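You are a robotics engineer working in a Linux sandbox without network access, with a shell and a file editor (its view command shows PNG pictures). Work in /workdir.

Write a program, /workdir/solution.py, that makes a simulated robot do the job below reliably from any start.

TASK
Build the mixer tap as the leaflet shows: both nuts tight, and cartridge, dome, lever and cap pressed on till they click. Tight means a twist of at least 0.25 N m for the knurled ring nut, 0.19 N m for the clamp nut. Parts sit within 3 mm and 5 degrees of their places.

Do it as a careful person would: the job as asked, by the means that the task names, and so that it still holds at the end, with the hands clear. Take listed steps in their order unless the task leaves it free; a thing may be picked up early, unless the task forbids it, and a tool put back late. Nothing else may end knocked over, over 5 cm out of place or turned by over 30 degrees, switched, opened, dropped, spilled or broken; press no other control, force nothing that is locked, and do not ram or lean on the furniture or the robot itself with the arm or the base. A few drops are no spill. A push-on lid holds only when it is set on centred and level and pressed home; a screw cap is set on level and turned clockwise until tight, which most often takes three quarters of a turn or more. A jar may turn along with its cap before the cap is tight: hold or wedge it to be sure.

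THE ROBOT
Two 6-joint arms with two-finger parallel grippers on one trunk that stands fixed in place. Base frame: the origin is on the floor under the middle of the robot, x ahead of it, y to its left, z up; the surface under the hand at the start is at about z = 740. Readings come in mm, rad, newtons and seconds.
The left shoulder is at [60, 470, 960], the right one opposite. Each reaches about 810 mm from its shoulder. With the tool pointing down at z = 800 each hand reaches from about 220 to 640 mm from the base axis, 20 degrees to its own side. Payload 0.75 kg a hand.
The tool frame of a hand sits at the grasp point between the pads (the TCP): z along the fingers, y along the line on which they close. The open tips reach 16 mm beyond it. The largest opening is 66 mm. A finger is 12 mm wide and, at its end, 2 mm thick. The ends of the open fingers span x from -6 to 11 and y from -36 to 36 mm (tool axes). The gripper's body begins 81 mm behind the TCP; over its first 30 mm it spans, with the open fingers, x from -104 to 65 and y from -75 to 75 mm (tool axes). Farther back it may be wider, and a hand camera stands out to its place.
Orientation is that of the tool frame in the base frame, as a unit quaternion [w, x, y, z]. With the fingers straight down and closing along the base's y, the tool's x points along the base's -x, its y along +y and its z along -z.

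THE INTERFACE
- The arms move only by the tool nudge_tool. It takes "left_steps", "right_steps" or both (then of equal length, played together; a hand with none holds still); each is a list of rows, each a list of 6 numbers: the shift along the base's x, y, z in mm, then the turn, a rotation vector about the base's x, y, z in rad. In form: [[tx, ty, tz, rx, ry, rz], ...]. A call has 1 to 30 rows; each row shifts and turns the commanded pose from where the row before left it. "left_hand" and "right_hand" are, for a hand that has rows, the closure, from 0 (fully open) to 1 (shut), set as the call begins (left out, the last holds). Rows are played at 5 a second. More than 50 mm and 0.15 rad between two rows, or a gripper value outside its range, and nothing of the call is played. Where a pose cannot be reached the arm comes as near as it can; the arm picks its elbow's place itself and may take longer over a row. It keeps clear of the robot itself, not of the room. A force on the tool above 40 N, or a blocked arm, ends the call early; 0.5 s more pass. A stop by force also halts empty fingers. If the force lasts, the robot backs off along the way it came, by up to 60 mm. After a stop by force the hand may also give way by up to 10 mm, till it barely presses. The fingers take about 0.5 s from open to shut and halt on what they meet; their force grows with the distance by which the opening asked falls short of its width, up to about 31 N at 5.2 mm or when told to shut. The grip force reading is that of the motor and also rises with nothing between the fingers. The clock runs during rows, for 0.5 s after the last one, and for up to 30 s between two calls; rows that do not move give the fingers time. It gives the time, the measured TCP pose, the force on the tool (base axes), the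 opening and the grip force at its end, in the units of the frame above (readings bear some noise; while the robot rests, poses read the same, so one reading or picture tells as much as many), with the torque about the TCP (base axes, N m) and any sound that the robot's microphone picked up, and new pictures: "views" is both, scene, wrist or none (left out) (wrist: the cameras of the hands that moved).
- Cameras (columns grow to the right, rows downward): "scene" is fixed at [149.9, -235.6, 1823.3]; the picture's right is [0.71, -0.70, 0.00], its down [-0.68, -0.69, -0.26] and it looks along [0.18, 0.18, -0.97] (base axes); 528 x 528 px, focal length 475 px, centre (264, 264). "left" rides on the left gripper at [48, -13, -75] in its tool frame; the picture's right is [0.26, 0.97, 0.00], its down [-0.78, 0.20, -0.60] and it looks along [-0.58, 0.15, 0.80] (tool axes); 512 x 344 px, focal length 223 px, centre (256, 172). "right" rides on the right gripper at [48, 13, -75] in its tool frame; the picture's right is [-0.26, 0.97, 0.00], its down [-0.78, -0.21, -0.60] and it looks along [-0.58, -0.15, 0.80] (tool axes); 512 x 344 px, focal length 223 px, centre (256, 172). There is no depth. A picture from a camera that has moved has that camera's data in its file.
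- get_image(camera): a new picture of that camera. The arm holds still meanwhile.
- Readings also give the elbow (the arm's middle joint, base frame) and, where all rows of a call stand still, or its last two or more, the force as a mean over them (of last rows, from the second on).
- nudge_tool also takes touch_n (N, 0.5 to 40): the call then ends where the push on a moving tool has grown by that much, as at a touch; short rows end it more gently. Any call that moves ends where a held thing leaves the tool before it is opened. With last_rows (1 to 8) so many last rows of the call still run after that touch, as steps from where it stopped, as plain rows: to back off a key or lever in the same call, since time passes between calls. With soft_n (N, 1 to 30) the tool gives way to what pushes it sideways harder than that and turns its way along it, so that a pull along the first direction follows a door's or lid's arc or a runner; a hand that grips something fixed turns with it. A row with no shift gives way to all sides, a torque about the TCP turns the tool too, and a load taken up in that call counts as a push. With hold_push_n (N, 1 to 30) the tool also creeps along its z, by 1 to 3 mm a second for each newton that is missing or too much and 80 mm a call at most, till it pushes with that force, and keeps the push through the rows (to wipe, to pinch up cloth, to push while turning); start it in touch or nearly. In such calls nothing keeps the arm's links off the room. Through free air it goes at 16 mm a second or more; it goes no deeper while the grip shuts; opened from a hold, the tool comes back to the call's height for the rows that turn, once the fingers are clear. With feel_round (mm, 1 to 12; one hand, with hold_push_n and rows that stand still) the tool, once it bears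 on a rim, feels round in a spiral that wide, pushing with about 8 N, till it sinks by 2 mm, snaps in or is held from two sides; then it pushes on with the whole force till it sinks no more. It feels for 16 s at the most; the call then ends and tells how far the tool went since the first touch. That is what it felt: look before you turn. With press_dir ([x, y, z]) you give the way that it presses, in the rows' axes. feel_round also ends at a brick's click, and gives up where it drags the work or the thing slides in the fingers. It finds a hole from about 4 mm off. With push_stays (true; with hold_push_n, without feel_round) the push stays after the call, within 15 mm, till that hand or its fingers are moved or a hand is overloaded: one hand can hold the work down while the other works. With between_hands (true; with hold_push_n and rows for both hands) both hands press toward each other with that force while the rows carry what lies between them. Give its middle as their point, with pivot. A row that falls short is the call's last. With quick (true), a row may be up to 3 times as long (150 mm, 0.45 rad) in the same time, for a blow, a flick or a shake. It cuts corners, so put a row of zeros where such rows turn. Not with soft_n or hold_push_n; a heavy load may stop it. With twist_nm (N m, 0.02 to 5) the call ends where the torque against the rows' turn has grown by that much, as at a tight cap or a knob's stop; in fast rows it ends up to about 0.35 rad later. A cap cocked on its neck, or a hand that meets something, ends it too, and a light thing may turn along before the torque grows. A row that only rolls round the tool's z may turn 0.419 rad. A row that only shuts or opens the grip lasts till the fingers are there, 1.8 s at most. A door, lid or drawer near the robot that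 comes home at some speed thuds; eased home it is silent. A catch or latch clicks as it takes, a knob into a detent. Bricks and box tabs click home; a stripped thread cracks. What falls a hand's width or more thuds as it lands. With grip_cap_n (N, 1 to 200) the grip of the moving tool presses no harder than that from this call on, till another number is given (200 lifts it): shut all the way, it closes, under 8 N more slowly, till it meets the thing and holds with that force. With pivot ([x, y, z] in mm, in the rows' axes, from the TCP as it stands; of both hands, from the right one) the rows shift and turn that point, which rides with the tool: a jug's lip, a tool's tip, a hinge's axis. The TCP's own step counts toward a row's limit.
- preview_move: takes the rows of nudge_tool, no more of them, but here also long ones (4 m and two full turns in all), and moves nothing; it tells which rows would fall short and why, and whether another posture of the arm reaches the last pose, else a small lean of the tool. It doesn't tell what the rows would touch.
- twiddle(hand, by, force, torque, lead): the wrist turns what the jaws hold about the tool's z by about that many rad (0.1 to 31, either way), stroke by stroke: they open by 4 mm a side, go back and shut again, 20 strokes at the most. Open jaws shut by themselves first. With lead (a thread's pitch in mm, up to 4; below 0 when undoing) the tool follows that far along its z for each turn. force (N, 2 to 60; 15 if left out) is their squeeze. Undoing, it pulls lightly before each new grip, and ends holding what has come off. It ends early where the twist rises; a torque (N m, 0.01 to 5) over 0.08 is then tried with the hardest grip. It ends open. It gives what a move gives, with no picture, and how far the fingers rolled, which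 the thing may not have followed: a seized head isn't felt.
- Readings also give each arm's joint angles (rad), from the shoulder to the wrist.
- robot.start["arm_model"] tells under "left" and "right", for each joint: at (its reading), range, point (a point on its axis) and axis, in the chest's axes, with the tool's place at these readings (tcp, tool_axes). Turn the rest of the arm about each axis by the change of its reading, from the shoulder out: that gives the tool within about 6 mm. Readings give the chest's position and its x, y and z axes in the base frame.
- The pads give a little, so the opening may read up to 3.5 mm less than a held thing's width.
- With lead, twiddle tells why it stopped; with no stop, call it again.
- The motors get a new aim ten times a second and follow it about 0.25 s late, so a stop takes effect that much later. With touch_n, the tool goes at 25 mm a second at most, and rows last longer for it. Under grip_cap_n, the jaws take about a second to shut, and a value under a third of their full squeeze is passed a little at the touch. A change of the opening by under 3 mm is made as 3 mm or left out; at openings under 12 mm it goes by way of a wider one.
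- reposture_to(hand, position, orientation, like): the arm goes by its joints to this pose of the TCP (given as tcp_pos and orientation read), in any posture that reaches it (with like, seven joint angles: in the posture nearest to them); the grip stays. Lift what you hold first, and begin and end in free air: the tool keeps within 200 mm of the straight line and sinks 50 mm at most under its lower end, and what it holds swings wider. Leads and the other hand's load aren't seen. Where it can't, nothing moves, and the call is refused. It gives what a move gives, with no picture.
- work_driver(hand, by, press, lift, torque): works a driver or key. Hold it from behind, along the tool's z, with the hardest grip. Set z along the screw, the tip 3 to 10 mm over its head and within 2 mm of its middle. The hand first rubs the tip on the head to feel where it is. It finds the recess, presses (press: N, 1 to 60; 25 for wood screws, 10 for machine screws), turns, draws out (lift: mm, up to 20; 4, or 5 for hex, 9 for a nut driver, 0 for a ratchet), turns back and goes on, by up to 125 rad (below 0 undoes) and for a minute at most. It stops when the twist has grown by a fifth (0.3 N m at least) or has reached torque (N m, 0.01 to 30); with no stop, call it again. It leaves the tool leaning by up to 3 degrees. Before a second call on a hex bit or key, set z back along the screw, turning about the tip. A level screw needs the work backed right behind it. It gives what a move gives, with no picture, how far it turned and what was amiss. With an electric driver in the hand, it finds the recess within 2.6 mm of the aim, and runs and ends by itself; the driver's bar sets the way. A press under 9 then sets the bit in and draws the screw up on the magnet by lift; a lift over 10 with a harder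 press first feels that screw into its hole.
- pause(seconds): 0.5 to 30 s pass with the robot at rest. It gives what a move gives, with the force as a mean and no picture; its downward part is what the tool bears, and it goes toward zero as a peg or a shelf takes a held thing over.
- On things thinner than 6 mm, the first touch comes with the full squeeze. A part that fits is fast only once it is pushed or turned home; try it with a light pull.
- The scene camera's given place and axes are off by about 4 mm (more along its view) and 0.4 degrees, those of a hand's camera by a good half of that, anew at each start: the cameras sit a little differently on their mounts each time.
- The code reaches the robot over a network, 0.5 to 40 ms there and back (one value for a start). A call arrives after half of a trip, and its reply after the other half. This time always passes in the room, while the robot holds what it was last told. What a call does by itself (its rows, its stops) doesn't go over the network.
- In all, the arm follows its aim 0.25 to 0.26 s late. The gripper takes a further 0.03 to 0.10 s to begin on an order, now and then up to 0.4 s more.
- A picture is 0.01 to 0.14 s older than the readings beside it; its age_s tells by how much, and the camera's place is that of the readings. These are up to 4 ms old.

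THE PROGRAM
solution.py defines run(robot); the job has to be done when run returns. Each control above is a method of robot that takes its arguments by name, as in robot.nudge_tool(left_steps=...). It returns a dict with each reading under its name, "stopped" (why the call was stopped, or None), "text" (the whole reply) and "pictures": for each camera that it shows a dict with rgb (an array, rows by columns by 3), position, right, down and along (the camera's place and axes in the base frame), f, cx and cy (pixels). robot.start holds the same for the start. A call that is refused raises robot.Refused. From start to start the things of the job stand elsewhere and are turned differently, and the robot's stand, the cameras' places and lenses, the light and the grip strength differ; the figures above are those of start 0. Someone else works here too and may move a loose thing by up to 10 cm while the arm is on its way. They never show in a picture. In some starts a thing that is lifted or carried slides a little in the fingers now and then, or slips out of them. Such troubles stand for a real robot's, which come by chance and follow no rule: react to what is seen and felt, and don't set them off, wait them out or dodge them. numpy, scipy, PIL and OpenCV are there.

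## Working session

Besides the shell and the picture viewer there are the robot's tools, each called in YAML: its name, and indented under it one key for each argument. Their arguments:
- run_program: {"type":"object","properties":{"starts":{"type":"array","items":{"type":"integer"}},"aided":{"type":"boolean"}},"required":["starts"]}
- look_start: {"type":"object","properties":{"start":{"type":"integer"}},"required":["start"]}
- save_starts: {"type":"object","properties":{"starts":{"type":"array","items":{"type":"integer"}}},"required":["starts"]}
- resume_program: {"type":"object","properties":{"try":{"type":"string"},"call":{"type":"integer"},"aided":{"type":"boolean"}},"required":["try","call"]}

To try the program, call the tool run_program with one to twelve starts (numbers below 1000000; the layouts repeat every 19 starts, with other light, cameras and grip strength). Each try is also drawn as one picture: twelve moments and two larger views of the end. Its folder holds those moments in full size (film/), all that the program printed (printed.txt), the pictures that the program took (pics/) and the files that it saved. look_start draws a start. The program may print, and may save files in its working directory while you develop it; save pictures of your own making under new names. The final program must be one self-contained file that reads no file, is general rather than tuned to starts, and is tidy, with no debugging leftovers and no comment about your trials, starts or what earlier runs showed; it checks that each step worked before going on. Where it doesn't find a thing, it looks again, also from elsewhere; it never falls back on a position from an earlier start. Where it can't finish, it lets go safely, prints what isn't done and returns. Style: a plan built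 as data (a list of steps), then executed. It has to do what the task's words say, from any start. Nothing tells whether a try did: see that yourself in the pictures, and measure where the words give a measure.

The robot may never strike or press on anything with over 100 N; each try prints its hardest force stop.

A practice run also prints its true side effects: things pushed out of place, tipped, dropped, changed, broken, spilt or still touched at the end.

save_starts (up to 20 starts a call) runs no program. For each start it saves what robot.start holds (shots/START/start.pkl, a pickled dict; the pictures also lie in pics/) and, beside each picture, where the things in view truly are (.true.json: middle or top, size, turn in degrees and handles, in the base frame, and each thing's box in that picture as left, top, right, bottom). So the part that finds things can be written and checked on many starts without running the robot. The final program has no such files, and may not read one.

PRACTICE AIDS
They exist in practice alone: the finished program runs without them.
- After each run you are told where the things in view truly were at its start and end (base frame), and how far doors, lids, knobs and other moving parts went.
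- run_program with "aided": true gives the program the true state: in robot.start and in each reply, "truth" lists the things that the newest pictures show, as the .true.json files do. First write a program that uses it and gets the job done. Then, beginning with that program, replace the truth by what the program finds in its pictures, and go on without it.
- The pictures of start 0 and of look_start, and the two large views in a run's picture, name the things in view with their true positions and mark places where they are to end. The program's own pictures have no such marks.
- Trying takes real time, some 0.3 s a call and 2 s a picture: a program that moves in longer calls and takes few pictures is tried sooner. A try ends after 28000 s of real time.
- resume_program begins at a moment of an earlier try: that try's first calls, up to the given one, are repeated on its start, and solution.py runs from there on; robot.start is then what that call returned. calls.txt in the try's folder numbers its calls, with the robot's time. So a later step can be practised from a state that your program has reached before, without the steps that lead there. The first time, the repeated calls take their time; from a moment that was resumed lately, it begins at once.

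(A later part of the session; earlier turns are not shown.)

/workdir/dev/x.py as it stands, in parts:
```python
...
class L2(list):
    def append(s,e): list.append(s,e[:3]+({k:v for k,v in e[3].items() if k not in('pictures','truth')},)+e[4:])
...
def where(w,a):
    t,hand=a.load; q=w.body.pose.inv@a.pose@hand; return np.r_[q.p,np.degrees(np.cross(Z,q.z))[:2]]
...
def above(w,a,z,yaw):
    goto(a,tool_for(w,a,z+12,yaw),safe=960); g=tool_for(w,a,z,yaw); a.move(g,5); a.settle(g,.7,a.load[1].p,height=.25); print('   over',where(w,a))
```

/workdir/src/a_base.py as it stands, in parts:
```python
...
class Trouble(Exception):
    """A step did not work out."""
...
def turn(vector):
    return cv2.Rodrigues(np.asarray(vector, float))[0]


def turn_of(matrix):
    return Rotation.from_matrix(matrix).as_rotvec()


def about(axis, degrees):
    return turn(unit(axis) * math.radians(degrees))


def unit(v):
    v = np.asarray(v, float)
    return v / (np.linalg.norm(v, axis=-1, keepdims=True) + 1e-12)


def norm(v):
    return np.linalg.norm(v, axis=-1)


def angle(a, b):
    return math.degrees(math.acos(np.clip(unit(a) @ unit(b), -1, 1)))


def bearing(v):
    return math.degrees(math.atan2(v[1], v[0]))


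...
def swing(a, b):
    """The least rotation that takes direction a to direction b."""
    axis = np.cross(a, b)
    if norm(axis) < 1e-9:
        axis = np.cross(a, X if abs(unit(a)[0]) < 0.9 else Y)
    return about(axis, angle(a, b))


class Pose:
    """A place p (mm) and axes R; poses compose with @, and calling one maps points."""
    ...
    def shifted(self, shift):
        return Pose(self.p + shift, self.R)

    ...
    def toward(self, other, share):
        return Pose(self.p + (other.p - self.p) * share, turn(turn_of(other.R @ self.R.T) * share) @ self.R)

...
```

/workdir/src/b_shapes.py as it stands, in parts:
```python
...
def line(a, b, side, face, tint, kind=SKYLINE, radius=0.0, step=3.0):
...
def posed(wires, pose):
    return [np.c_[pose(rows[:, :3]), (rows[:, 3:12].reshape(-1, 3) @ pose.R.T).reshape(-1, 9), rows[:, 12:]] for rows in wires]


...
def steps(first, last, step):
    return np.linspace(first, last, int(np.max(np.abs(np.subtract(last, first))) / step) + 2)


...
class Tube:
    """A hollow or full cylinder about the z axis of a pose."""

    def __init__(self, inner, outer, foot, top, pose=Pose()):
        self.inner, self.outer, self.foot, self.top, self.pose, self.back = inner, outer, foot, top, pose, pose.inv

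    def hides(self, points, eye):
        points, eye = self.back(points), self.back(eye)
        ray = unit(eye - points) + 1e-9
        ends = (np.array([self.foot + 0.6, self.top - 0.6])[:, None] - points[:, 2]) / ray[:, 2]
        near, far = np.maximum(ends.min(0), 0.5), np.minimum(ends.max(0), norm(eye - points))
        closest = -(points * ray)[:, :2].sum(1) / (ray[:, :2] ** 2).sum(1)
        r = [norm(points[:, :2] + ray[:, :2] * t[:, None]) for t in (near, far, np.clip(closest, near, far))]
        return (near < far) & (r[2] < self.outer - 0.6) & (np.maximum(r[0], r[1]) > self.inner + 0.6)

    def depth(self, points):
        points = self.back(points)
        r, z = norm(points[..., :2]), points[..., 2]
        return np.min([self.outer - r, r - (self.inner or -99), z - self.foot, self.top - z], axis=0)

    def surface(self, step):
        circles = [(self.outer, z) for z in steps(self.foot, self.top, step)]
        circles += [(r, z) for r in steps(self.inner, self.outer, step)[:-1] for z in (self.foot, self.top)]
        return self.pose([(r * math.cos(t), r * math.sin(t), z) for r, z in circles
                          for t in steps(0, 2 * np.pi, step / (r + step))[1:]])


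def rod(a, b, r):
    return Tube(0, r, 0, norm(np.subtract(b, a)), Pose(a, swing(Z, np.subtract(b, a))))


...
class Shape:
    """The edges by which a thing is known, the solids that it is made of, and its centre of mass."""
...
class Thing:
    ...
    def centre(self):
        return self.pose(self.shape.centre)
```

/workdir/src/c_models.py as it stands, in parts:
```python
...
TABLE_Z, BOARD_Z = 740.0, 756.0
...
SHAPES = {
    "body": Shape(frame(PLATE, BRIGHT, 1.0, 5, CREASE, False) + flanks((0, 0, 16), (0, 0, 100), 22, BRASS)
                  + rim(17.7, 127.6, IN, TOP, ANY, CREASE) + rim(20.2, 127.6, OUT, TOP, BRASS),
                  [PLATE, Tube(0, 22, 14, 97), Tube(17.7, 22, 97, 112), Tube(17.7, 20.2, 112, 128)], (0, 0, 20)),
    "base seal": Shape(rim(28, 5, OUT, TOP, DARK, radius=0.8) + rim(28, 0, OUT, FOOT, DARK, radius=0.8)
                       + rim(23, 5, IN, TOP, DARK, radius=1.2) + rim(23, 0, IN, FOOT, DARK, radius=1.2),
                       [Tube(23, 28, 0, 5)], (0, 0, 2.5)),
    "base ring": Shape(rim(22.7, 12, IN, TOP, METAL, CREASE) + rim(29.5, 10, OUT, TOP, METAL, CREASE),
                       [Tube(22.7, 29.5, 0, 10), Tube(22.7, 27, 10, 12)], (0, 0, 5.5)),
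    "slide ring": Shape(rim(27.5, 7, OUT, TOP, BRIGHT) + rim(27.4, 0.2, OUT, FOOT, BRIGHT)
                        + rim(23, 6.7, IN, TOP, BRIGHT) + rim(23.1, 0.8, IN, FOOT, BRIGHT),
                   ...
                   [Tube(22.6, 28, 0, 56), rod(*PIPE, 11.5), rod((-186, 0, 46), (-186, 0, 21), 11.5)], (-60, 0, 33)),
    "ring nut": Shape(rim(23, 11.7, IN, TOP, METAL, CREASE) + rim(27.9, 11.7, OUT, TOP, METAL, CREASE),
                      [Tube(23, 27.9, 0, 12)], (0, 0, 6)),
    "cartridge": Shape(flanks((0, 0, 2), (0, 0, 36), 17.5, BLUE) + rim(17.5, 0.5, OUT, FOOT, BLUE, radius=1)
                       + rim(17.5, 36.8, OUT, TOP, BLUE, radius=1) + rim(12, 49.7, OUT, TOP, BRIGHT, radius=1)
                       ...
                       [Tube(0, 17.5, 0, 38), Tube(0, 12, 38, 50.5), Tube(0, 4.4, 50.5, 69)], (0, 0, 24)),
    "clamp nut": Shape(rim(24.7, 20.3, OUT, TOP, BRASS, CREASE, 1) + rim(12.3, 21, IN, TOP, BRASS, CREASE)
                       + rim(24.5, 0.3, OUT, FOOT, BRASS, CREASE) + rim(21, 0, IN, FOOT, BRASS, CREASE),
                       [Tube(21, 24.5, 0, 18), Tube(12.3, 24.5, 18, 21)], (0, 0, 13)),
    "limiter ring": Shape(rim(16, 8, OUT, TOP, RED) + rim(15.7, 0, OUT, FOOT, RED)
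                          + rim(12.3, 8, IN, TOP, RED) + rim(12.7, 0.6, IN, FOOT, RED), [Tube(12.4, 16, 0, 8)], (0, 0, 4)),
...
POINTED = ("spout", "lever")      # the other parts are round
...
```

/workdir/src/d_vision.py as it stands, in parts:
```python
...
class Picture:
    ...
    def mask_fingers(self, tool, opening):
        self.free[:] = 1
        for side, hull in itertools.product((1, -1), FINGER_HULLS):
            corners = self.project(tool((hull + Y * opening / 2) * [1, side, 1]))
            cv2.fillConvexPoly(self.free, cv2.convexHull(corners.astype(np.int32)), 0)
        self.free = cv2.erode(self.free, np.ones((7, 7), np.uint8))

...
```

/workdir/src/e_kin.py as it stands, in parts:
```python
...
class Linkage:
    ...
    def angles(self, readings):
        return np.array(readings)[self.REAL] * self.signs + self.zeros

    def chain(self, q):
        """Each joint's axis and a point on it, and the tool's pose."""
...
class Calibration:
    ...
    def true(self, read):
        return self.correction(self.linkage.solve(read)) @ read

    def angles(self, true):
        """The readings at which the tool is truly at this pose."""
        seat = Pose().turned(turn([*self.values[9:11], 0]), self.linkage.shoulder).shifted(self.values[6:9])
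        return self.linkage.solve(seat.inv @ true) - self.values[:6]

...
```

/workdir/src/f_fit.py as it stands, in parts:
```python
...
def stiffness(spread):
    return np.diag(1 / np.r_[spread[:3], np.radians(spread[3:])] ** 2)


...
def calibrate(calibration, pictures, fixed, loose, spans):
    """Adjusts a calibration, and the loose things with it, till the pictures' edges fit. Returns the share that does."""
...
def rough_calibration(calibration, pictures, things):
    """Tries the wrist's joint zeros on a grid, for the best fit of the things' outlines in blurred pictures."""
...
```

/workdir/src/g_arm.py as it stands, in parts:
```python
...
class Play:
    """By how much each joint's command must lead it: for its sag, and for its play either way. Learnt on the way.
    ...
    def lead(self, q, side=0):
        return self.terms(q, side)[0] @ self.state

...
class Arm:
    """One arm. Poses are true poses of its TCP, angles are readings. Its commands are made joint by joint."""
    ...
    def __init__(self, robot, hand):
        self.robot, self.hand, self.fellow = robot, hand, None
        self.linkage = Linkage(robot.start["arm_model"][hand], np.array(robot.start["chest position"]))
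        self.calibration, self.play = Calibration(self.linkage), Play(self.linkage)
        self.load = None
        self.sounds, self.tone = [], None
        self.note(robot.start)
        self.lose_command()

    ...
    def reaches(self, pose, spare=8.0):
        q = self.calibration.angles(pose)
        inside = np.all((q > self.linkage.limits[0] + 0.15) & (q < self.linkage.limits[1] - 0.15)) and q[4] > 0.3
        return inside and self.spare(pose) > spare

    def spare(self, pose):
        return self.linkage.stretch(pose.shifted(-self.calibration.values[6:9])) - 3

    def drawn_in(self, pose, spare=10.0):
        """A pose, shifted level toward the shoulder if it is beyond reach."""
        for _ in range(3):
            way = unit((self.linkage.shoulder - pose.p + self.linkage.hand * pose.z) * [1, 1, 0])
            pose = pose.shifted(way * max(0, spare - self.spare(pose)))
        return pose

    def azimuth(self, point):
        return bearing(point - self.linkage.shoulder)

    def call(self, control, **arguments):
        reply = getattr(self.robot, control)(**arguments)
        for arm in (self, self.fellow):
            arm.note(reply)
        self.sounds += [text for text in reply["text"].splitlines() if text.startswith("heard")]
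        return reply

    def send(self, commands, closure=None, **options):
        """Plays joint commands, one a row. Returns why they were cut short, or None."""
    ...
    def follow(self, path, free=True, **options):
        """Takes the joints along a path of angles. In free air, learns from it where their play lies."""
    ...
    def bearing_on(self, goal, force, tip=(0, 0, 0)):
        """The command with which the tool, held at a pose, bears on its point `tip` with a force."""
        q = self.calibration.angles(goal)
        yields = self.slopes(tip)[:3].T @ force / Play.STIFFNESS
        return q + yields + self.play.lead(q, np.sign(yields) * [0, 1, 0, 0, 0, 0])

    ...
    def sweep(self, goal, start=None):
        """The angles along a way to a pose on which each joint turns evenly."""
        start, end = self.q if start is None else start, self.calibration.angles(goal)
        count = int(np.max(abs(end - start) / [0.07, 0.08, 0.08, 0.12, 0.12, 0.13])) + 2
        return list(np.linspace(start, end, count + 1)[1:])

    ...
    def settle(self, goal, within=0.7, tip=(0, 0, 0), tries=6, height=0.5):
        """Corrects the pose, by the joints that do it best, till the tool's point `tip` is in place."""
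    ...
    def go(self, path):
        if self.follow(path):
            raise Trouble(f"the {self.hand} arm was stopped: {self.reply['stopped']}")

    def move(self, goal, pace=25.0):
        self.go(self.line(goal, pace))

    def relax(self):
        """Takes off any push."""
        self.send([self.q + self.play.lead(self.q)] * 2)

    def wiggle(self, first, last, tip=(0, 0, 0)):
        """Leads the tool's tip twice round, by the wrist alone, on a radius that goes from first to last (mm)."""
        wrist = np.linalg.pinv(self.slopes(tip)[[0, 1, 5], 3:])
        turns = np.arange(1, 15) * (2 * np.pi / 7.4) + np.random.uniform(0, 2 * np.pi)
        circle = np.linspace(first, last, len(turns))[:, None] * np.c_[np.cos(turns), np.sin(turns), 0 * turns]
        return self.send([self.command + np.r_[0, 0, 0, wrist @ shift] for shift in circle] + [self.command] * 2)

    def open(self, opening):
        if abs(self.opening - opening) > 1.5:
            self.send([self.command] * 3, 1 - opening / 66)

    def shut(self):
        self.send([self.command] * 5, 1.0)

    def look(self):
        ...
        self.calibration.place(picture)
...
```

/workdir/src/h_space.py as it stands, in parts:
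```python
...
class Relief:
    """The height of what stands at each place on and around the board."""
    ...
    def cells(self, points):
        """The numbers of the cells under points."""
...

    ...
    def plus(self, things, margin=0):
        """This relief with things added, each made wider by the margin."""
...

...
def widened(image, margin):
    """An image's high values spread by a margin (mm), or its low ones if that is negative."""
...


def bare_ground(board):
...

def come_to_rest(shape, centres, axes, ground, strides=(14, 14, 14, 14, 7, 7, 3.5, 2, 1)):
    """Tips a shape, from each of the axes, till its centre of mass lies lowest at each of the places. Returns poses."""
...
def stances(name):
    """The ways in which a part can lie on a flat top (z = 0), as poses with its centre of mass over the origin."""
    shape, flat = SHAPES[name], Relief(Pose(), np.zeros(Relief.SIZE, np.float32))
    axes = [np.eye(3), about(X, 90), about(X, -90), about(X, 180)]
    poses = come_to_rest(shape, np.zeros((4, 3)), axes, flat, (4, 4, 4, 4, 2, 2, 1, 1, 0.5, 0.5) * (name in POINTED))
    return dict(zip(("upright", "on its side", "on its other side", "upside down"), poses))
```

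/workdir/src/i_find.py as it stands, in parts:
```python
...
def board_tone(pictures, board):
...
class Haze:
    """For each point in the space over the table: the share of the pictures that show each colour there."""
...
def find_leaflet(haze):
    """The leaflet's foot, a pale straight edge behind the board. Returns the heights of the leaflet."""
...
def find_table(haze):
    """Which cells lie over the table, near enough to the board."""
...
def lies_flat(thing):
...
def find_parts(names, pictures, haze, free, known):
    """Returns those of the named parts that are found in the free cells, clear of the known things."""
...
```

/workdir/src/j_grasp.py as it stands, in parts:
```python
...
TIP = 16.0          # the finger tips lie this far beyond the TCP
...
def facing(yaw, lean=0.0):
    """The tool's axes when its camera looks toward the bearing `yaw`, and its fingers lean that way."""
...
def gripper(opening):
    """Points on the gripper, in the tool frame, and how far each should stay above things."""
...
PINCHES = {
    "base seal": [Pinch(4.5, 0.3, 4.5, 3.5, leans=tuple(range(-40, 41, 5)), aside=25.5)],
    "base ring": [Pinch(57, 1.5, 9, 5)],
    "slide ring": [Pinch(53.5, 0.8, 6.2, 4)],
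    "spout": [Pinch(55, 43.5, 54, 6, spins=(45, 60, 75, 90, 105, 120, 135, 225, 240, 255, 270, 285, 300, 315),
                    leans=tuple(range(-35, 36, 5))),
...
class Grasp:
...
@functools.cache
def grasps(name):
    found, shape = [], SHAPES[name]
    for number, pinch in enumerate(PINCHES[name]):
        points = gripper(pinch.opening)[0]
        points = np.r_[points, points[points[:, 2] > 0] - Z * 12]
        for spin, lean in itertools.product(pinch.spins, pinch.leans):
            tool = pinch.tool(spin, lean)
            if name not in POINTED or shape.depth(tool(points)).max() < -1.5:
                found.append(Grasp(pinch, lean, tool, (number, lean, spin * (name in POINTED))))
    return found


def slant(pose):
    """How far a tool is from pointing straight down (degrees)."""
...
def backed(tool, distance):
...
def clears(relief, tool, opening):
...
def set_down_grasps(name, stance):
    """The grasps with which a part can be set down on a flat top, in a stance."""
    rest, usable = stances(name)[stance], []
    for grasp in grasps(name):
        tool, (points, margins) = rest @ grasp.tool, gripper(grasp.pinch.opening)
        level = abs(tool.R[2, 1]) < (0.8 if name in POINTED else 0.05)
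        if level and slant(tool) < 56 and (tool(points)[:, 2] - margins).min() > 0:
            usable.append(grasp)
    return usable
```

View /workdir/start0/pics/000_scene.png

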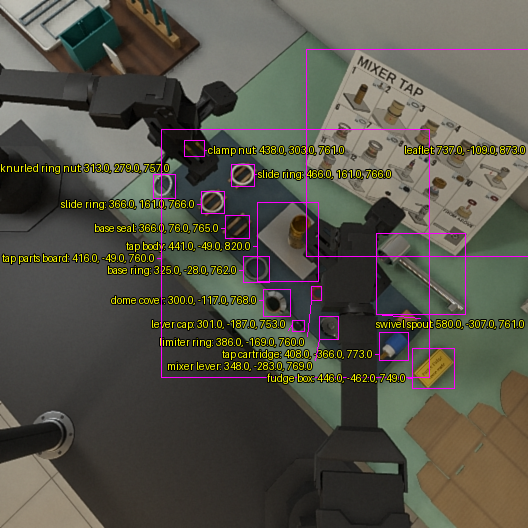

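```bash
cd /workdir; python3 - <<'EOF'
import re
def sub(f,a,b,n=1):
    s=open(f).read(); assert a in s,(f,a); open(f,'w').write(s.replace(a,b) if n==0 else s.replace(a,b,n))
f='src/b_shapes.py'
sub(f,'''    """A hollow or full cylinder about the z axis of a pose."""

    def __init__(self, inner, outer, foot, top, pose=Pose()):
        self.inner, self.outer, self.foot, self.top, self.pose, self.back = inner, outer, foot, top, pose, pose.inv

    def hides(self, points, eye):
        points, eye = self.back(points), self.back(eye)
''','''    """A hollow or full cylinder about the z axis."""

    def __init__(self, inner, outer, foot, top):
        self.inner, self.outer, self.foot, self.top = inner, outer, foot, top

    def hides(self, points, eye):
''')
sub(f,'''        points = self.back(points)
        r, z =''','''        r, z =''')
sub(f,'''        return self.pose([(r * math.cos(t), r * math.sin(t), z) for r, z in circles
                          for t in steps(0, 2 * np.pi, step / (r + step))[1:]])


def rod(a, b, r):
    return Tube(0, r, 0, norm(np.subtract(b, a)), Pose(a, swing(Z, np.subtract(b, a))))
''','''        return np.array([(r * math.cos(t), r * math.sin(t), z) for r, z in circles
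                         for t in steps(0, 2 * np.pi, step / (r + step))[1:]])


class Placed:
    """A solid or a whole shape, at a pose."""

    def __init__(self, solid, pose):
        self.solid, self.pose, self.back = solid, pose, pose.inv

    def hides(self, points, eye):
        return self.solid.hides(self.back(points), self.back(eye))

    def depth(self, points):
        return self.solid.depth(self.back(points))

    def surface(self, step):
        return self.pose(self.solid.surface(step))


def rod(a, b, r):
    return Placed(Tube(0, r, 0, norm(np.subtract(b, a))), Pose(a, swing(Z, np.subtract(b, a))))
''')
open('src/c_models.py','a').write('''

def joined(tap, name, height):
    """The shape of the tap with one more part on it. Of the added edges only those of coloured parts are relied on."""
    shape, seat = SHAPES[name], Pose(Z * height)
    coloured = shape.wires[abs(norm(shape.wires[:, 12:15]) - 1) < 0.01]
    return Shape([tap.wires] + posed([coloured], seat), tap.solids + [Placed(shape, seat)], tap.centre)
''')
EOF
cat > src/k_bench.py <<'EOF'


# ---------------------------------------------------------------- the bench: what is where, and moving over it

# Views of the whole workplace by the left arm (the right arm's are mirrored): aim on the board, bearing, lean.
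SURVEY = ((0, 170, 0, -10), (130, 190, 35, 0), (0, 320, 40, -10), (-30, 290, 90, -10), (120, 250, -10, 0), (-130, 290, 0, -25),
          (0, 200, -90, -10), (-120, 90, -60, -20), (-170, 0, -85, -10), (25, 0, -45, 0), (-60, -100, -70, 10))


@dataclass(eq=False)
class Load:
    thing: Thing
    grasp: Grasp
    pose: Pose      # of the part, in the tool frame


class Bench:
    def __init__(self, robot):
        self.robot = robot
        self.arms = [Arm(robot, hand) for hand in HANDS]
        self.arms[0].fellow, self.arms[1].fellow = self.arms[::-1]
        self.board = self.body = None       # the body's shape grows with each part that is fitted
        self.loose, self.last_seen = [], {}

    @property
    def known(self):
        return [self.board, self.body] + self.loose

    @property
    def ground(self):
        return self.bare.plus([Thing("body", SHAPES["body"], self.body.pose)])

    def relief(self, without=None, margin=4):
        return self.fixed.plus([thing for thing in self.known[1:] if thing is not without], margin)

    # ---- moving

    def park(self, arm):
        rest = Pose([250, math.copysign(450, arm.linkage.shoulder[1]), 1050], DOWN)
        if arm.pose.gap(rest)[0] > 40:
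            if self.board is None:
                arm.go(arm.sweep(rest))
            else:
                self.travel(arm, rest, park=False)

    def travel(self, arm, goal, park=True):
        """Takes the tool to a pose in the open, by the lowest way that clears everything."""
        if park:
            self.park(arm.fellow)
        start, points = arm.pose, gripper(round(arm.opening))[0][::2]
        relief = self.relief(arm.load and arm.load.thing, 14)
        if arm.load:
            points = np.r_[points, arm.load.pose(arm.load.thing.shape.surface(8))]
        for height in min(start.p[2], goal.p[2]) + np.arange(0, 331, 11):
            ends = [arm.drawn_in(pose.shifted(Z * max(0, height - pose.p[2]))) for pose in (start, goal)]
            path = arm.sweep(ends[1], arm.calibration.angles(ends[0]))
            on_the_way = (arm.calibration.true(arm.linkage.chain(q)[2]) for q in steps(arm.calibration.angles(ends[0]), path[-1], 0.04))
            if all(relief.lift(pose(points)) < -14 for pose in on_the_way):
                break
        up, down = (arm.line(b, 22, a) * int(a.gap(b)[0] > 3) for a, b in ((start, ends[0]), (ends[1], goal)))
        arm.go(up + up[-1:] + path + path[-1:] + down)

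    # ---- looking

    def view(self, arm, aim, yaw, lean=-10, height=260):
        """A picture of a place, from above. Returns none if the arm cannot get there."""
        relief = self.relief(margin=20)
        for lean, lift in itertools.product(range(lean, 45, 5), (0, 40)):
            R = facing(yaw, lean)
            ray = R @ about(Y, -20) @ Z
            tool = Pose(aim + ray * (height + lift) / ray[2] - R @ [48, 0, -75], R)
            if arm.reaches(tool, 15) and relief.lift(tool(gripper(66)[0])) < -22:
                self.travel(arm, tool)
                return [arm.look()]
        return []

    def look_over(self, arm):
        side = np.sign(arm.linkage.shoulder[1])
        return sum((self.view(arm, self.board.pose([x, y * side, 0]), yaw * side, lean) for x, y, yaw, lean in SURVEY), [])

    def look_round(self, place, views=((-50, -10), (0, 5), (50, -10), (0, -20))):
        arm, aim = min(self.arms, key=lambda arm: norm(place - arm.linkage.shoulder)), np.r_[place[:2], BOARD_Z]
        return sum((self.view(arm, aim, arm.azimuth(aim) + turn_by, lean) for turn_by, lean in views), [])

    def find_board(self):
        """Finds the board from the scene camera. Till more is known, keeps well clear of all on it and behind it."""
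        for arm in self.arms:
            self.park(arm)
        board, share = find_board([Picture(self.robot.get_image(camera="scene")["pictures"]["scene"])])
        if share < 0.3:
            raise Trouble("the board is not in sight")
        self.board, self.body = board, Thing("body", SHAPES["body"], board.pose @ Pose([25, 0, 0]))
        self.bare = bare_ground(board.pose)
        behind = board.pose.inv(self.bare.places)[..., 0] - 135
        self.fixed = Relief(board.pose, np.float32(np.clip(TABLE_Z + behind * LEAFLET_SLOPE, 885, 1020)))

    def survey(self, names):
        """Looks over everything with both hands' cameras, calibrates the arms on the board, and finds the parts."""
        pictures = []
        for arm in self.arms:
            views, things = self.look_over(arm), [self.board, self.body]
            rough_calibration(arm.calibration, views, things)
            calibrate(arm.calibration, views, things, [], (16, 12, 8, 6))
            share = calibrate(arm.calibration, views, things[:1], things[1:], (4, 3, 2, 2))
            NOTE("calibrated", arm.hand, len(views), share, np.degrees(arm.calibration.values[:6]), arm.calibration.values[6:9], self.body.pose.p)
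            if share < 0.45:
                arm.calibration.values[:] = 0
                raise Trouble(f"the {arm.hand} camera's pictures do not fit the board")
            arm.tone = board_tone(views, self.board)
            for picture in views:
                picture.board_tone = arm.tone
                picture.mask_fingers(picture.tool, arm.opening)
            pictures += views
        haze = Haze(pictures, self.ground)
        leaflet, table = find_leaflet(haze), find_table(haze)
        self.table = table * (widened(leaflet, 3) < TABLE_Z + 1)
        self.loose = find_parts(names, pictures, haze, self.table * (haze.ground.heights < 800), self.known[:2])
        parts = Relief(self.board.pose).plus(self.loose, 14).heights > TABLE_Z
        clutter = (haze.shares[BARE, :6].max(0) < 0.3) & ~parts & (widened(self.bare.heights, 8) < BOARD_Z)
        clutter = widened(widened(np.uint8(clutter), -4), 8) * 21 + (1 - table) * 2
        beyond = abs(self.board.pose.inv(self.bare.places)[..., 1]) > HIGH[1] - 4
        self.fixed = Relief(self.board.pose, np.float32(np.max(
            [self.bare.heights, widened(leaflet, 6), TABLE_Z + clutter + 60 * beyond], axis=0)))
        NOTE("found", survey=(self, pictures, haze))

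    def lose(self, thing, place):
        self.loose.remove(thing)
        self.last_seen[thing.name] = place

    def search(self, name):
        """Looks for a part again: about the place where it was, then everywhere."""
        near = self.last_seen.pop(name, None)
        for everywhere in (False, True)[near is None:]:
            pictures = sum((self.look_over(arm) for arm in self.arms), []) if everywhere else self.look_round(near)
            if pictures:
                haze = Haze(pictures, self.ground)
                free = self.table * (haze.ground.heights < 800)
                if not everywhere:
                    free = free * (norm((self.bare.places - near)[..., :2]) < 190)
                found = find_parts([name], pictures, haze, free, self.known)
                self.loose += found
                NOTE("searched", name, everywhere, [(t.centre, angle(t.pose.z, Z)) for t in found], survey=(self, pictures, haze))
                if found:
                    return found[0]
        raise Trouble(f"the {name} is not in sight")

    def see_again(self, thing, picture):
        """Corrects a loose part's pose from a close picture. Returns whether it is still about there."""
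        seen = Thing(thing.name, thing.shape, thing.pose)
        spread = (3, 3, 0.1, 0.05, 0.05, 3) if lies_flat(thing) else (2, 2, 1, 1.5, 1.5, 2)
        share = fit(seen, [picture], spread, (9, 6, 4, 3, 2), [other for other in self.known if other is not thing])
        NOTE("see", thing.name, share, seen.pose.p - thing.pose.p, np.degrees(turn_of(seen.pose.R @ thing.pose.R.T)), pic=(picture, [seen]))
        if share > 0.27:
            thing.pose = seen.pose
        else:
            self.lose(thing, thing.centre)
        return share > 0.27

    def see_body(self, picture, load=None):
        """Corrects the tap's pose. Returns by how much."""
        seen = Thing("body", self.body.shape, self.body.pose)
        share = fit(seen, [picture], (4, 4, 0.01, 0.001, 0.001, 3), (7, 4, 3, 2), [load.thing] * bool(load) if load else [])
        NOTE("body", share, seen.pose.p - self.body.pose.p, bearing(seen.pose.R[:, 0]), pic=(picture, [seen]))
        if share < 0.25:
            raise Trouble("the tap is not where it was")
        shift, self.body.pose = seen.pose.gap(self.body.pose)[0], seen.pose
        return shift

    @staticmethod
    def holds(arm):
        width = arm.load.grasp.pinch.width
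        return abs(arm.opening - width) < min(3.5, width * 0.6)

    def see_load(self, arm, picture):
        """Checks that the part is still in the hand, and sees how it sits there."""
        load = arm.load
        if not self.holds(arm):
            raise Trouble(f"the {load.thing.name} has slipped out of the {arm.hand} hand")
        load.thing.pose = picture.tool @ load.pose
        seen, R = Thing(load.thing.name, load.thing.shape, load.thing.pose), np.kron(np.eye(2), picture.tool.R)
        share = fit(seen, [picture], R @ stiffness((2, 0.4, 2, 0.7, 3, 2)) @ R.T, (9, 6, 4, 3, 2), [self.body])
        NOTE("load", seen.name, arm.opening, share, (picture.tool.inv @ seen.pose).p - load.pose.p, np.degrees(turn_of(seen.pose.R @ load.thing.pose.R.T)) @ picture.tool.R, pic=(picture, [seen]))
        if share > 0.35:
            load.thing.pose, load.pose = seen.pose, picture.tool.inv @ seen.pose

    # ---- picking up and setting down

    @staticmethod
    def picks(arm, thing, relief, kinds, spare=8):
        """The grasps of these kinds with which an arm can take a part where it lies, each with its cost."""
        if norm(thing.centre - arm.linkage.shoulder) > 830:
            return
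        for grasp in (grasp for kind in kinds for grasp in grasps(thing.name)[kind]):
            if thing.pose.R[2] @ grasp.tool.z > -0.55:
                continue
            tool, opening = thing.pose @ grasp.tool, grasp.pinch.opening
            if (arm.spare(tool) > spare and all(clears(relief, backed(tool, back), opening) for back in (0, 20, 42))
                    and clears(relief, backed(tool, 42), 66) and arm.reaches(tool) and arm.reaches(backed(tool, 42), 4)):
                cramped = sum(not clears(relief, tool.shifted(5 * way), opening) for way in (X, -X, Y, -Y))
                roll = abs(math.degrees(arm.calibration.angles(tool)[5]))
                yield 0.5 * slant(tool) + 40 * abs(tool.R[2, 1]) + 3 * cramped + max(0, roll - 60) / 15, arm, grasp

    def pick(self, arm, thing, grasp):
        """Takes a part up. Returns False, with the hand empty, if it no longer lies where it did."""
        before, opening = thing.pose, grasp.pinch.opening
        NOTE("pick", arm.hand, thing.name, grasp.kind, thing.centre, "tilt", angle(thing.pose.z, Z), "slant", slant(thing.pose @ grasp.tool))
        arm.open(66)
        self.travel(arm, backed(thing.pose @ grasp.tool, 42))
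        if not self.see_again(thing, arm.look()):
            return False
        tool = thing.pose @ grasp.tool
        if thing.pose.gap(before)[0] > 7 or not arm.reaches(tool, 4):
            return False
        arm.open(opening)
        self.approach(arm, tool)
        held, touch = arm.pose.inv @ thing.pose, grasp.tool(Z * TIP)
        NOTE("at", arm.pose.p - tool.p, arm.force)
        arm.shut()
        if thing.name not in POINTED:
            held = held.turned(swing(held.R @ grasp.tool.R[:, 1], Y), held(touch))
        arm.load = Load(thing, grasp, held.shifted(-Y * held(touch)[1]))
        if not self.holds(arm):
            raise Trouble(f"the fingers closed to {arm.opening:.0f} mm on the {thing.name}")
        arm.move(arm.drawn_in(arm.pose.shifted(Z * 24)), 6)
        return True

    @staticmethod
    def approach(arm, tool):
        tip = Z * TIP
        arm.go(arm.line(backed(tool, 22), 8) + arm.line(backed(tool, 12), 5, backed(tool, 22)))
        arm.settle(backed(tool, 12), 1.0, tip, height=0.15 + slant(tool) / 60)
        arm.move(tool, 4)
        arm.settle(tool, 1.1, tip, 4, height=0.8)

    def set_down(self, arm, rest):
        """Puts the part in the hand down, in the pose `rest`."""
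        load = arm.load
        thing, planned = load.thing, rest @ load.grasp.tool
        NOTE("set down", thing.name, rest.p, "tilt", angle(rest.z, Z), "slant", slant(planned))
        self.travel(arm, arm.drawn_in(planned.shifted(Z * 22)))
        self.see_load(arm, arm.look())
        tool = rest @ load.pose.inv
        if not (arm.reaches(tool, 3) and clears(self.relief(thing), tool.shifted(Z * 3), load.grasp.pinch.opening)):
            tool = planned.shifted(Z * self.ground.lift((planned @ load.pose)(thing.shape.surface(4))))
        arm.move(tool.shifted(Z * 7), 5)
        arm.settle(tool.shifted(Z * 7), 1.5, load.pose.p, 3)
        arm.follow(arm.line(tool.shifted(-Z), 2.5), free=False)
        NOTE("down", (arm.pose @ load.pose).p - rest.p, arm.force)
        self.let_go(arm)
        thing.pose = come_to_rest(thing.shape, [thing.centre], [rest.R], self.ground, ())[0]
        arm.open(66)
        self.see_again(thing, arm.look())

    @staticmethod
    def let_go(arm, clear=None):
        """Opens the fingers without a push on the part, and draws them back, or to the pose `clear`."""
        load, arm.load = arm.load, None
        arm.relax()
        load.thing.pose = arm.pose @ load.pose
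        arm.open(load.grasp.pinch.opening)
        goal = clear or arm.drawn_in(backed(arm.pose, 42))
        if arm.follow(arm.line(goal, 8)):
            arm.move(goal, 8)

    def rests(self, name, stance, relief, room):
        """The poses in which a part could be set down with room around it."""
        rest, level = stances(name)[stance], np.maximum(widened(relief.heights, room), widened(self.bare.heights, 6))
        level[(level > widened(self.bare.heights, -6)) | (level > BOARD_Z)] = np.nan
        places = self.bare.places[::6, ::6][np.isfinite(level[::6, ::6])]
        for yaw in range(0, 360, 360 if stance == "upright" and name not in POINTED else 15):
            turned = Pose(R=self.board.pose.R @ about(Z, yaw)) @ rest
            under = level.take(relief.cells(turned(SHAPES[name].surface(12)) + places[:, None]))
            for place in places[np.all(under == places[:, 2:], axis=1)]:
                yield turned.shifted(place)

    def plan_shift(self, thing, picks, stance, relief, good):
        """The cheapest way to set a part down in a stance, at a place that is `good`, after one of the picks: arm, grasp, pose."""
        best = {(arm, grasp.kind): (cost, grasp) for cost, arm, grasp in sorted(picks, key=lambda pick: -pick[0])}
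        ways = [(arm, variant, *best[arm, variant.kind]) for arm in self.arms for variant in set_down_grasps(thing.name, stance)
                if (arm, variant.kind) in best]
        inside = cv2.distanceTransform(np.uint8(self.table), cv2.DIST_L2, 3) * Relief.CELL
        for room in (20, 8) if ways else ():
            rests = list(self.rests(thing.name, stance, relief, room))
            if not rests:
                continue
            origins, axes = np.array([rest.p for rest in rests]), np.array([rest.R for rest in rests])
            centres = origins + axes @ thing.shape.centre
            toll = norm(centres - thing.centre) / 60 + np.maximum(0, 55 - inside.take(relief.cells(centres))) / 4
            costs = np.empty((len(ways), len(rests)), np.float32)
            for row, (arm, variant, cost, _) in zip(costs, ways):
                reach = norm(origins + axes @ backed(variant.tool, arm.linkage.hand).p - arm.linkage.shoulder)
                roll = (axes @ variant.tool.R[:, 0] * unit(origins - arm.linkage.shoulder)).sum(1)
                row[:] = (cost + toll + 0.3 * slant(rests[0] @ variant.tool) + 2 * roll
                          + np.where(reach < arm.linkage.upper + arm.linkage.fore - 20, 0, np.inf))
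            verdicts = {}
            for index in np.argsort(costs, None)[:min(np.isfinite(costs).sum(), 300000)]:
                (arm, variant, _, grasp), rest = ways[index // len(rests)], rests[index % len(rests)]
                if rest not in verdicts:
                    verdicts[rest] = good(Thing(thing.name, thing.shape, rest))
                if verdicts[rest]:
                    tool = rest @ variant.tool
                    if all(clears(relief, pose, opening) and arm.reaches(pose)
                           for pose, opening in ((tool, min(66, grasp.pinch.opening + 6)), (backed(tool, 42), 66))):
                        return arm, grasp, tool @ grasp.tool.inv
        return None
EOF
python3 - <<'EOF'
def sub(f,a,b,n=1):
    s=open(f).read(); assert a in s,(f,a); open(f,'w').write(s.replace(a,b,n))
f='/workdir/src/j_grasp.py'
sub(f,'''def grasps(name):
    found, shape = [], SHAPES[name]
''','''def grasps(name):
    """A part's grasps, by their kind."""
    found, shape = {}, SHAPES[name]
''')
sub(f,'''                found.append(Grasp(pinch, lean, tool, (number, lean, spin * (name in POINTED))))''','''                kind = number, lean, spin * (name in POINTED)
                found.setdefault(kind, []).append(Grasp(pinch, lean, tool, kind))''')
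sub(f,'''    for grasp in grasps(name):
        tool, (points''','''    for grasp in itertools.chain(*grasps(name).values()):
        tool, (points''')
sub('/workdir/src/k_bench.py','[load.thing] * bool(load) if load else []','[load.thing] if load else []')
EOF
cat > src/l_build.py <<'EOF'


# ---------------------------------------------------------------- building the tap

@dataclass(eq=False)
class Step:
    """One step of the plan. Heights are those of the part's foot over the body's foot (mm)."""
    title: str
    action: object
    part: str = None
    entry: float = 0    # where it first meets the tap
    catch: float = 0    # how far it goes without force
    seat: float = 0     # where it belongs


class Fitter(Bench):
    PITCH = 1.5             # of both nuts' threads (mm)
    TIGHT = 0.55            # the twist that the nuts get (N m)
    HOVER = 18              # how far over the tap a part is brought

    def __init__(self, robot, plan):
        super().__init__(robot)
        self.fittings = [step for step in plan if step.entry]
        self.finished = functools.reduce(lambda tap, step: joined(tap, step.part, step.seat), self.fittings, SHAPES["body"])
        self.turned = 0

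    def seat(self, height):
        return self.body.pose @ Pose(Z * height)

    def fitting(self, name):
        return next(step for step in self.fittings if step.part == name)

    def attach(self, step, thing):
        self.loose.remove(thing)
        self.fittings.remove(step)
        self.body.shape = joined(self.body.shape, step.part, step.seat)

    # ---- getting a part to where it can be taken to the tap

    def look_at_all(self, _):
        self.find_board()
        self.survey([step.part for step in self.fittings])

    def mounts(self, step):
        """For each arm and kind of grasp that suits for putting a part on the tap: the cost, and the best grasp of that kind."""
        options = {}
        for arm, (kind, variants) in itertools.product(self.arms, grasps(step.part).items()):
            for grasp in variants if kind[0] == 0 and abs(kind[1]) <= 35 else ():
                high, low = (self.seat(height) @ grasp.tool for height in (step.entry + self.HOVER, max(step.catch, 50)))
                if arm.spare(high) > 12 and arm.reaches(high) and arm.reaches(low) and clears(self.fixed, low, 66):
                    droop = abs(grasp.tool.R[1, 1]) * abs(SHAPES[step.part].centre[0]) / 3
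                    cost = abs(grasp.lean) + abs(math.degrees(arm.calibration.angles(high)[5])) / 30 + droop
                    if cost < options.get((arm, kind), [np.inf])[0]:
                        options[arm, kind] = cost, grasp
        if not options:
            raise Trouble("the tap is out of reach")
        least = min(cost for cost, _ in options.values())
        return {key: option for key, option in options.items() if option[0] < least + 11}

    def ready(self, thing, relief, mounts, spare=8):
        """The picks, with their whole cost, by which a part can go straight from where it stands onto the tap."""
        if angle(thing.pose.z, Z) < 3 or angle(thing.pose.z, Z) < 15 and lies_flat(thing):
            for (arm, kind), (extra, _) in mounts.items():
                for cost, _, grasp in self.picks(arm, thing, relief, [kind], spare):
                    yield cost + extra, arm, grasp

    def later(self, thing, margin):
        """The relief around a part as it will be when the tap is complete."""
        return self.relief(thing, margin).plus([Thing("tap", self.finished, self.body.pose)], margin)

    def next_shift(self, thing, mounts, around):
        """How to set a part down upright where it is ready to be fitted, or else a stage nearer to that."""
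        name, relief, fitters = thing.name, self.later(thing, 7), {arm for arm, _ in mounts}
        standing, lying = ({grasp.kind for grasp in set_down_grasps(name, stance)} for stance in ("upright", "on its side"))
        aims = [("upright", standing, lambda there: any(self.ready(there, relief, mounts, 18))),
                ("upright", standing, lambda there: any(any(self.picks(arm, there, relief, standing, 18)) for arm in fitters))]
        if name not in POINTED:
            aims.append(("on its side", lying, lambda there: any(any(self.picks(arm, there, relief, standing, 18)) for arm in self.arms)))
        for stance, kinds, good in aims:
            picks = [pick for arm in self.arms for pick in self.picks(arm, thing, around, kinds)]
            shift = self.plan_shift(thing, picks, stance, relief, good)
            if shift:
                return shift
        return None

    def prepare(self, step, around):
        """Shifts a part till it is ready to be fitted, given the relief `around` it. Returns the pick: arm, part, grasp."""
        mounts = self.mounts(step)
        for _ in range(8):
            things = [thing for thing in self.loose if thing.name == step.part] or [self.search(step.part)]
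            picks = [(*pick, thing) for thing in things for pick in self.ready(thing, around(thing, 4), mounts)]
            if picks:
                _, arm, grasp, thing = min(picks, key=lambda pick: pick[0])
                return arm, thing, grasp
            for thing, margin in itertools.product(things, (4, 1)):
                shift = self.next_shift(thing, mounts, self.relief(thing, margin))
                if shift:
                    arm, grasp, rest = shift
                    if self.pick(arm, thing, grasp):
                        self.set_down(arm, rest)
                    break
            else:
                self.lose(thing, thing.centre)
                raise Trouble(f"there is no way to take hold of the {step.part}")
        raise Trouble(f"the {step.part} could not be set ready")

    def stand_up(self, step):
        if any(thing.name == step.part and angle(thing.pose.z, Z) > 10 for thing in self.loose):
            self.prepare(self.fitting(step.part), self.later)

    def make_room(self, step):
        """Moves the parts that the spout would put out of reach."""
        way = Relief(self.board.pose).plus([Thing(step.part, SHAPES[step.part], self.seat(0))], 75)
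        for thing in list(self.loose):
            if thing.name != step.part and way.at(thing.centre) > TABLE_Z:
                self.prepare(self.fitting(thing.name), self.later)

    # ---- putting a part on

    def bring(self, step, tilt=Pose()):
        """Fetches a part and holds it over the tap. Returns the arm, and the tool's pose for each height of the part."""
        for _ in range(4):
            arm, thing, grasp = self.prepare(step, self.relief)
            if self.pick(arm, thing, grasp):
                break
        else:
            raise Trouble(f"the {step.part} could not be picked up")
        load = arm.load
        spin = self.mounts(step)[arm, grasp.kind][1].tool @ grasp.tool.inv

        def at(height):
            return self.seat(height) @ spin @ load.pose.inv

        self.travel(arm, at(step.entry + self.HOVER))
        picture = arm.look()
        self.see_load(arm, picture)
        self.see_body(picture, load)
        if not arm.reaches(at(step.entry + 7), 3):
            raise Trouble(f"the {step.part} sits askew in the fingers")
        arm.move(at(step.entry + 7), 5)
        arm.settle(at(step.entry + 7), 0.7, load.pose.p, height=0.25)
        NOTE("over", arm.hand, slant(arm.pose), where(self, arm))
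        return arm, at

    def height(self, arm):
        """Of the foot of the part in the hand."""
        if not self.holds(arm):
            raise Trouble(f"the {arm.load.thing.name} has slipped out of the {arm.hand} hand")
        return self.body.pose.inv(arm.pose(arm.load.pose.p))[2]

    def bear_down(self, arm, goal, force, tip):
        command = arm.bearing_on(goal, -Z * force, tip)
        arm.send(list(np.linspace(arm.command, command, 4)[1:]) + [command] * 2)

    def lead_down(self, arm, at, goal):
        """Lowers the part in the hand onto the tap; where it catches, bears on it and feels round. Returns the height reached."""
        tip, stuck = arm.load.pose.p, 0
        while self.height(arm) > goal + 2.5 and not arm.clicked:
            before = self.height(arm)
            aim = max(goal - 2, before - 11)
            arm.follow(arm.line(at(aim), 3), free=False)
            NOTE("lower", aim, where(self, arm), arm.force)
            for force, first, last in ((9, 1, 3), (12, 2, 4), (15, 3, 6), (20, 1, 4))[stuck:]:
                if self.height(arm) < max(goal + 2.5, before - 4) or arm.clicked:
                    break
                self.bear_down(arm, at(self.height(arm)), force, tip)
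                if self.height(arm) > before - 4:
                    arm.wiggle(first, last, tip)
                NOTE("wiggle", force, where(self, arm), arm.force)
            if self.height(arm) > max(goal + 2.5, before - 4):
                break
        return self.height(arm)

    def seen_on_tap(self, name, height, picture):
        thing = Thing(name, SHAPES[name], self.seat(height))
        share = fit(thing, [picture], (1, 1, 1, 1, 1, 5), (4, 3, 2), [self.body])
        NOTE("seated?", name, share, self.body.pose.inv(thing.pose.p), pic=(picture, [thing, self.body]))
        return share

    def drop_on(self, step):
        """The soft seal is held by its wall, hooked over the tube and let fall; if it hangs, the fingers stroke it down."""
        arm, at = self.bring(step)
        thing, clear = arm.load.thing, at(step.entry + self.HOVER)
        outward = unit((at(0).p - self.body.pose.p) @ np.outer(at(0).R[:, 1], at(0).R[:, 1]))

        def hooked(height):
            return at(height).turned(about(np.cross(outward, Z), 10), at(height)(Z * TIP)).shifted(outward * 1.2)

        arm.move(hooked(step.entry + 13), 4)
        arm.settle(hooked(step.entry + 13), 0.7, arm.load.pose.p, height=0.25)
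        arm.follow(arm.line(hooked(step.catch), 2.5), free=False)
        NOTE("hooked", where(self, arm), arm.force, pic=(arm.look(), [self.body]))
        arm.load = None
        arm.follow(arm.line(hooked(step.catch).shifted(outward * 3), 2), free=False, closure=1 - 11 / 66)
        arm.send([arm.command] * 2)
        arm.follow(arm.line(clear.shifted(outward * 3), 5))
        arm.open(66)
        for attempt in range(3):
            picture = arm.look()
            if self.seen_on_tap(step.part, step.seat, picture) > 0.5:
                return self.attach(step, thing)
            self.stroke_down(arm, (-35, 35, 0)[attempt])
        self.lose(thing, self.body.pose.p)
        raise Trouble("the seal does not lie on the plate")

    def stroke_down(self, arm, turn_by):
        for lean in range(0, 45, 5):
            R = facing(arm.azimuth(self.body.pose.p) + turn_by, lean)
            high, low = (Pose(self.seat(height).p - R[:, 2] * TIP, R) for height in (150, 70))
            if arm.reaches(high):
                break
        self.travel(arm, high)
        arm.open(48)
        arm.settle(high, 0.7, Z * TIP, height=0.25)
        for share in np.arange(0.125, 1.01, 0.125):
            arm.follow(arm.line(high.toward(low, share), 4), free=False)
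            if arm.pose.p[2] > high.toward(low, share).p[2] + 7:
                break
        arm.open(66)
        arm.move(high, 10)

    def slip_on(self, step):
        """Leads a part down as far as the hand can follow, and lets it slide the rest."""
        arm, at = self.bring(step)
        thing, relief = arm.load.thing, self.fixed.plus([self.body])
        goal = next(height for height in np.arange(step.catch, step.entry + 9)
                    if clears(relief, at(height).shifted(Z * 1.5), arm.load.grasp.pinch.opening))
        if self.lead_down(arm, at, goal) > goal + 3:
            raise Trouble(f"the {step.part} does not go on")
        if step.part in POINTED:
            arm.settle(at(goal), 1.0, (0, 0, 0), 3, height=0.1)
        self.let_go(arm, at(step.entry + self.HOVER))
        self.seen_on_tap(step.part, step.seat, arm.look())
        self.attach(step, thing)

    def press_on(self, step):
        """Leads a part on and presses it till it clicks: through the grip, and failing that with the finger tips."""
        arm, at = self.bring(step)
        thing, arm.clicked = arm.load.thing, False
        if self.lead_down(arm, at, step.catch) > step.catch + 4 and not arm.clicked:
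            raise Trouble(f"the {step.part} does not go on")
        for force in range(8, 33, 6):
            if not arm.clicked:
                self.bear_down(arm, at(max(self.height(arm) - 1, step.seat)), force, arm.load.pose.p)
                NOTE("press", force, where(self, arm), arm.force)
        self.let_go(arm, at(step.entry + self.HOVER))
        self.seen_on_tap(step.part, step.seat, arm.look())
        self.attach(step, thing)
        if not arm.clicked:
            raise Trouble(f"the {step.part} did not click")

    # ---- the nuts

    def start_nut(self, step):
        """Sets a nut on its thread and, bearing on it, gives it a first turn."""
        arm, at = self.bring(step)
        thing = arm.load.thing
        if self.lead_down(arm, at, step.catch) > step.catch + 8:
            raise Trouble(f"the {step.part} does not go on")
        turns = self.turns(arm, at(step.catch - 3), range(0, -181, -6))
        arm.follow([arm.calibration.angles(pose) for pose in turns], free=False, twist_nm=0.35)
        NOTE("started", len(turns) * 6, where(self, arm), arm.force)
        if self.height(arm) > step.catch + 3.5:
            raise Trouble(f"the {step.part} does not reach its thread")
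        self.let_go(arm, arm.drawn_in(arm.pose.shifted(Z * (step.entry + self.HOVER - step.catch))))
        self.attach(step, thing)
        self.turned = len(turns) * 6

    def turns(self, arm, tool, degrees):
        """A tool's pose turned about the tap by each of the angles, for as long as the arm can follow."""
        poses = []
        for pose in (tool.turned(about(Z, k), self.body.pose.p) for k in degrees):
            jump = poses and abs(arm.calibration.angles(pose) - arm.calibration.angles(poses[-1])).max() > 1
            if jump or not (arm.reaches(pose, 10) and clears(self.fixed, pose, 66)):
                break
            poses.append(pose)
        return poses

    def stroke(self, step, height):
        """The arm and the tool's poses, 6 degrees apart, for a long clockwise stroke on a nut."""
        pinch, options = PINCHES[step.part][0], []
        for arm, lean in itertools.product(self.arms, range(0, 36, 5)):
            tool = Pose(self.seat(height + 1.5).p) @ pinch.tool(arm.azimuth(self.body.pose.p), lean)
            poses = self.turns(arm, tool, range(0, 145, 6))[::-1] + self.turns(arm, tool, range(0, -145, -6))[1:]
            options.append((min(len(poses), 19) - lean / 10, arm, poses))
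        return max(options, key=lambda option: option[0])[1:]

    def tighten(self, step):
        """Turns a nut stroke by stroke till the wrist, which is springy, lags by the angle of the wanted twist."""
        arm, poses = self.stroke(step, step.catch)
        self.travel(arm, arm.drawn_in(poses[len(poses) // 2].shifted(Z * 50)))
        arm.open(66)
        self.see_body(arm.look())
        expected, poses = (step.catch - step.seat) / self.PITCH * 360, self.stroke(step, step.catch)[1]
        self.approach(arm, poses[len(poses) // 2])
        while self.turned < 2 * expected:
            _, poses = self.stroke(step, max(step.seat, step.catch - self.turned / 360 * self.PITCH))
            now = min(range(len(poses)), key=lambda k: poses[k].gap(arm.pose)[1])
            arm.go([arm.calibration.angles(pose) for pose in poses[now::-2] + poses[:1]])
            arm.settle(poses[0], 0.9, Z * 12, 4)
            arm.shut()
            if abs(arm.opening - PINCHES[step.part][0].width) > 3.5:
                raise Trouble(f"the fingers closed to {arm.opening:.0f} mm on the {step.part}")
            tight = self.turn_nut(arm, poses)
            arm.relax()
            arm.open(66)
            if tight:
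                arm.move(arm.drawn_in(arm.pose.shifted(Z * 50)), 8)
                if self.turned < 0.55 * expected:
                    raise Trouble(f"the {step.part} jams on its thread")
                return
            self.see_body(arm.look())
        raise Trouble(f"the {step.part} does not get tight")

    def turn_nut(self, arm, poses):
        """Turns the nut in the fingers along the poses. Returns whether it has become tight."""
        path, k, careful = [arm.calibration.angles(pose) for pose in poses], 0, 0
        while k < len(path) - 1:
            if careful:
                k, careful = k + 1, careful - 1
                arm.follow(list(np.linspace(path[k - 1], path[k], 3)[1:]) + [path[k]], free=False)
            elif arm.follow(path[k + 1:], free=False, twist_nm=0.25):
                k, careful = max(k, min(range(len(path)), key=lambda k: abs(path[k][5] - arm.q[5]))), 4
            else:
                k = len(path) - 1
            twist = (arm.command - arm.q - arm.play.lead(arm.q, 1))[5] * Play.STIFFNESS[5] / 1000
            NOTE("turn", self.turned, k * 6, "of", len(path) * 6 - 6, "slant", slant(arm.pose), "twist", twist, arm.reply[arm.hand + "_torque"], arm.force, arm.pose.p - poses[k].p, arm.reply["stopped"])
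            if twist > self.TIGHT:
                self.turned += 6 * k
                return True
        self.turned += 6 * k
        return False

    # ---- after a mishap, and at the end

    def recover(self):
        """Frees the hands: puts down what they hold, and draws them back."""
        for arm in self.arms:
            arm.relax()
            if arm.load and self.holds(arm):
                self.put_aside(arm)
                continue
            if arm.load:
                self.lose(arm.load.thing, arm.pose.p)
                arm.load = None
            arm.open(min(66, arm.opening + 12))
            if arm.pose.p[2] < 950:
                arm.follow(arm.line(arm.drawn_in(arm.pose.shifted(Z * 45)), 8))
            arm.open(66)

    def put_aside(self, arm):
        thing = arm.load.thing
        thing.pose = arm.pose @ arm.load.pose
        for stance in stances(thing.name):
            shift = self.plan_shift(thing, [(0, arm, arm.load.grasp)], stance, self.later(thing, 7), lambda there: True)
            if shift:
                return self.set_down(arm, shift[2])
        raise Trouble(f"there is no room for the {thing.name}")

    def stand_back(self, _):
        for arm in self.arms:
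            self.park(arm)


# ---------------------------------------------------------------- the plan

PLAN = [
    Step("find the parts", Fitter.look_at_all),
    Step("stand the cartridge up, so that it cannot roll", Fitter.stand_up, "cartridge"),
    Step("fit the base seal", Fitter.drop_on, "base seal", entry=128, catch=122, seat=14),
    Step("fit the base ring", Fitter.slip_on, "base ring", entry=128, catch=19, seat=19),
    Step("fit the lower slide ring", Fitter.slip_on, "slide ring", entry=128, catch=31, seat=31),
    Step("make room for the spout", Fitter.make_room, "spout"),
    Step("fit the spout", Fitter.slip_on, "spout", entry=128, catch=38, seat=38),
    Step("fit the upper slide ring", Fitter.slip_on, "slide ring", entry=128, catch=94, seat=94),
    Step("start the ring nut", Fitter.start_nut, "ring nut", entry=128, catch=105.5, seat=101),
    Step("tighten the ring nut", Fitter.tighten, "ring nut", catch=105.5, seat=101),
    Step("press in the cartridge", Fitter.press_on, "cartridge", entry=128, catch=107.5, seat=97.3),
    Step("start the clamp nut", Fitter.start_nut, "clamp nut", entry=166, catch=120.5, seat=116),
    Step("tighten the clamp nut", Fitter.tighten, "clamp nut", catch=120.5, seat=116),
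    Step("fit the limiter ring", Fitter.slip_on, "limiter ring", entry=166, catch=137, seat=137),
    Step("press on the dome", Fitter.press_on, "dome", entry=166, catch=115, seat=114),
    Step("press on the lever", Fitter.press_on, "lever", entry=166, catch=153.3, seat=152),
    Step("press on the cap", Fitter.press_on, "cap", entry=179, catch=175, seat=174),
    Step("take the hands away", Fitter.stand_back),
]
ATTEMPTS = 4


def carry_out(fitter, plan):
    for number, step in enumerate(plan):
        NOTE("STEP", step.title, mark=(fitter, PLAN.index(step)))
        for attempt in range(ATTEMPTS):
            try:
                if attempt:
                    fitter.recover()
                step.action(fitter, step)
                break
            except Trouble as trouble:
                print(f"{step.title}: {trouble}")
                NOTE("TROUBLE", trouble)
        else:
            fitter.recover()
            print("not done:", "; ".join(step.title for step in plan[number:]))
            return
    print("the tap is built")


def run(robot):
    carry_out(Fitter(robot, PLAN), PLAN)
EOF
python3 - <<'EOF'
def sub(f,a,b,n=1):
    s=open(f).read(); assert a in s,(f,a); open(f,'w').write(s.replace(a,b,n))
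f='/workdir/src/g_arm.py'
sub(f,'self.sounds, self.tone = [], None','self.clicked, self.tone = False, None')
sub(f,'''        self.sounds += [text for text in reply["text"].splitlines() if text.startswith("heard")]
''','''        self.clicked |= any(text.startswith("heard") and ("snap" in text or "click" in text) for text in reply["text"].splitlines())
''')
EOF
grep -h "heard" runs/*/printed.txt | grep -o "heard.*" | cut -c1-150 | sort | uniq -c; head -5 runs/029_start12/calls.txt | cut -c1-200
```

```text
      4 heard: snap
1 3.8 s nudge_tool
2 6.5 s nudge_tool
3 6.5 s get_image
4 10.9 s nudge_tool
5 11.6 s nudge_tool
```

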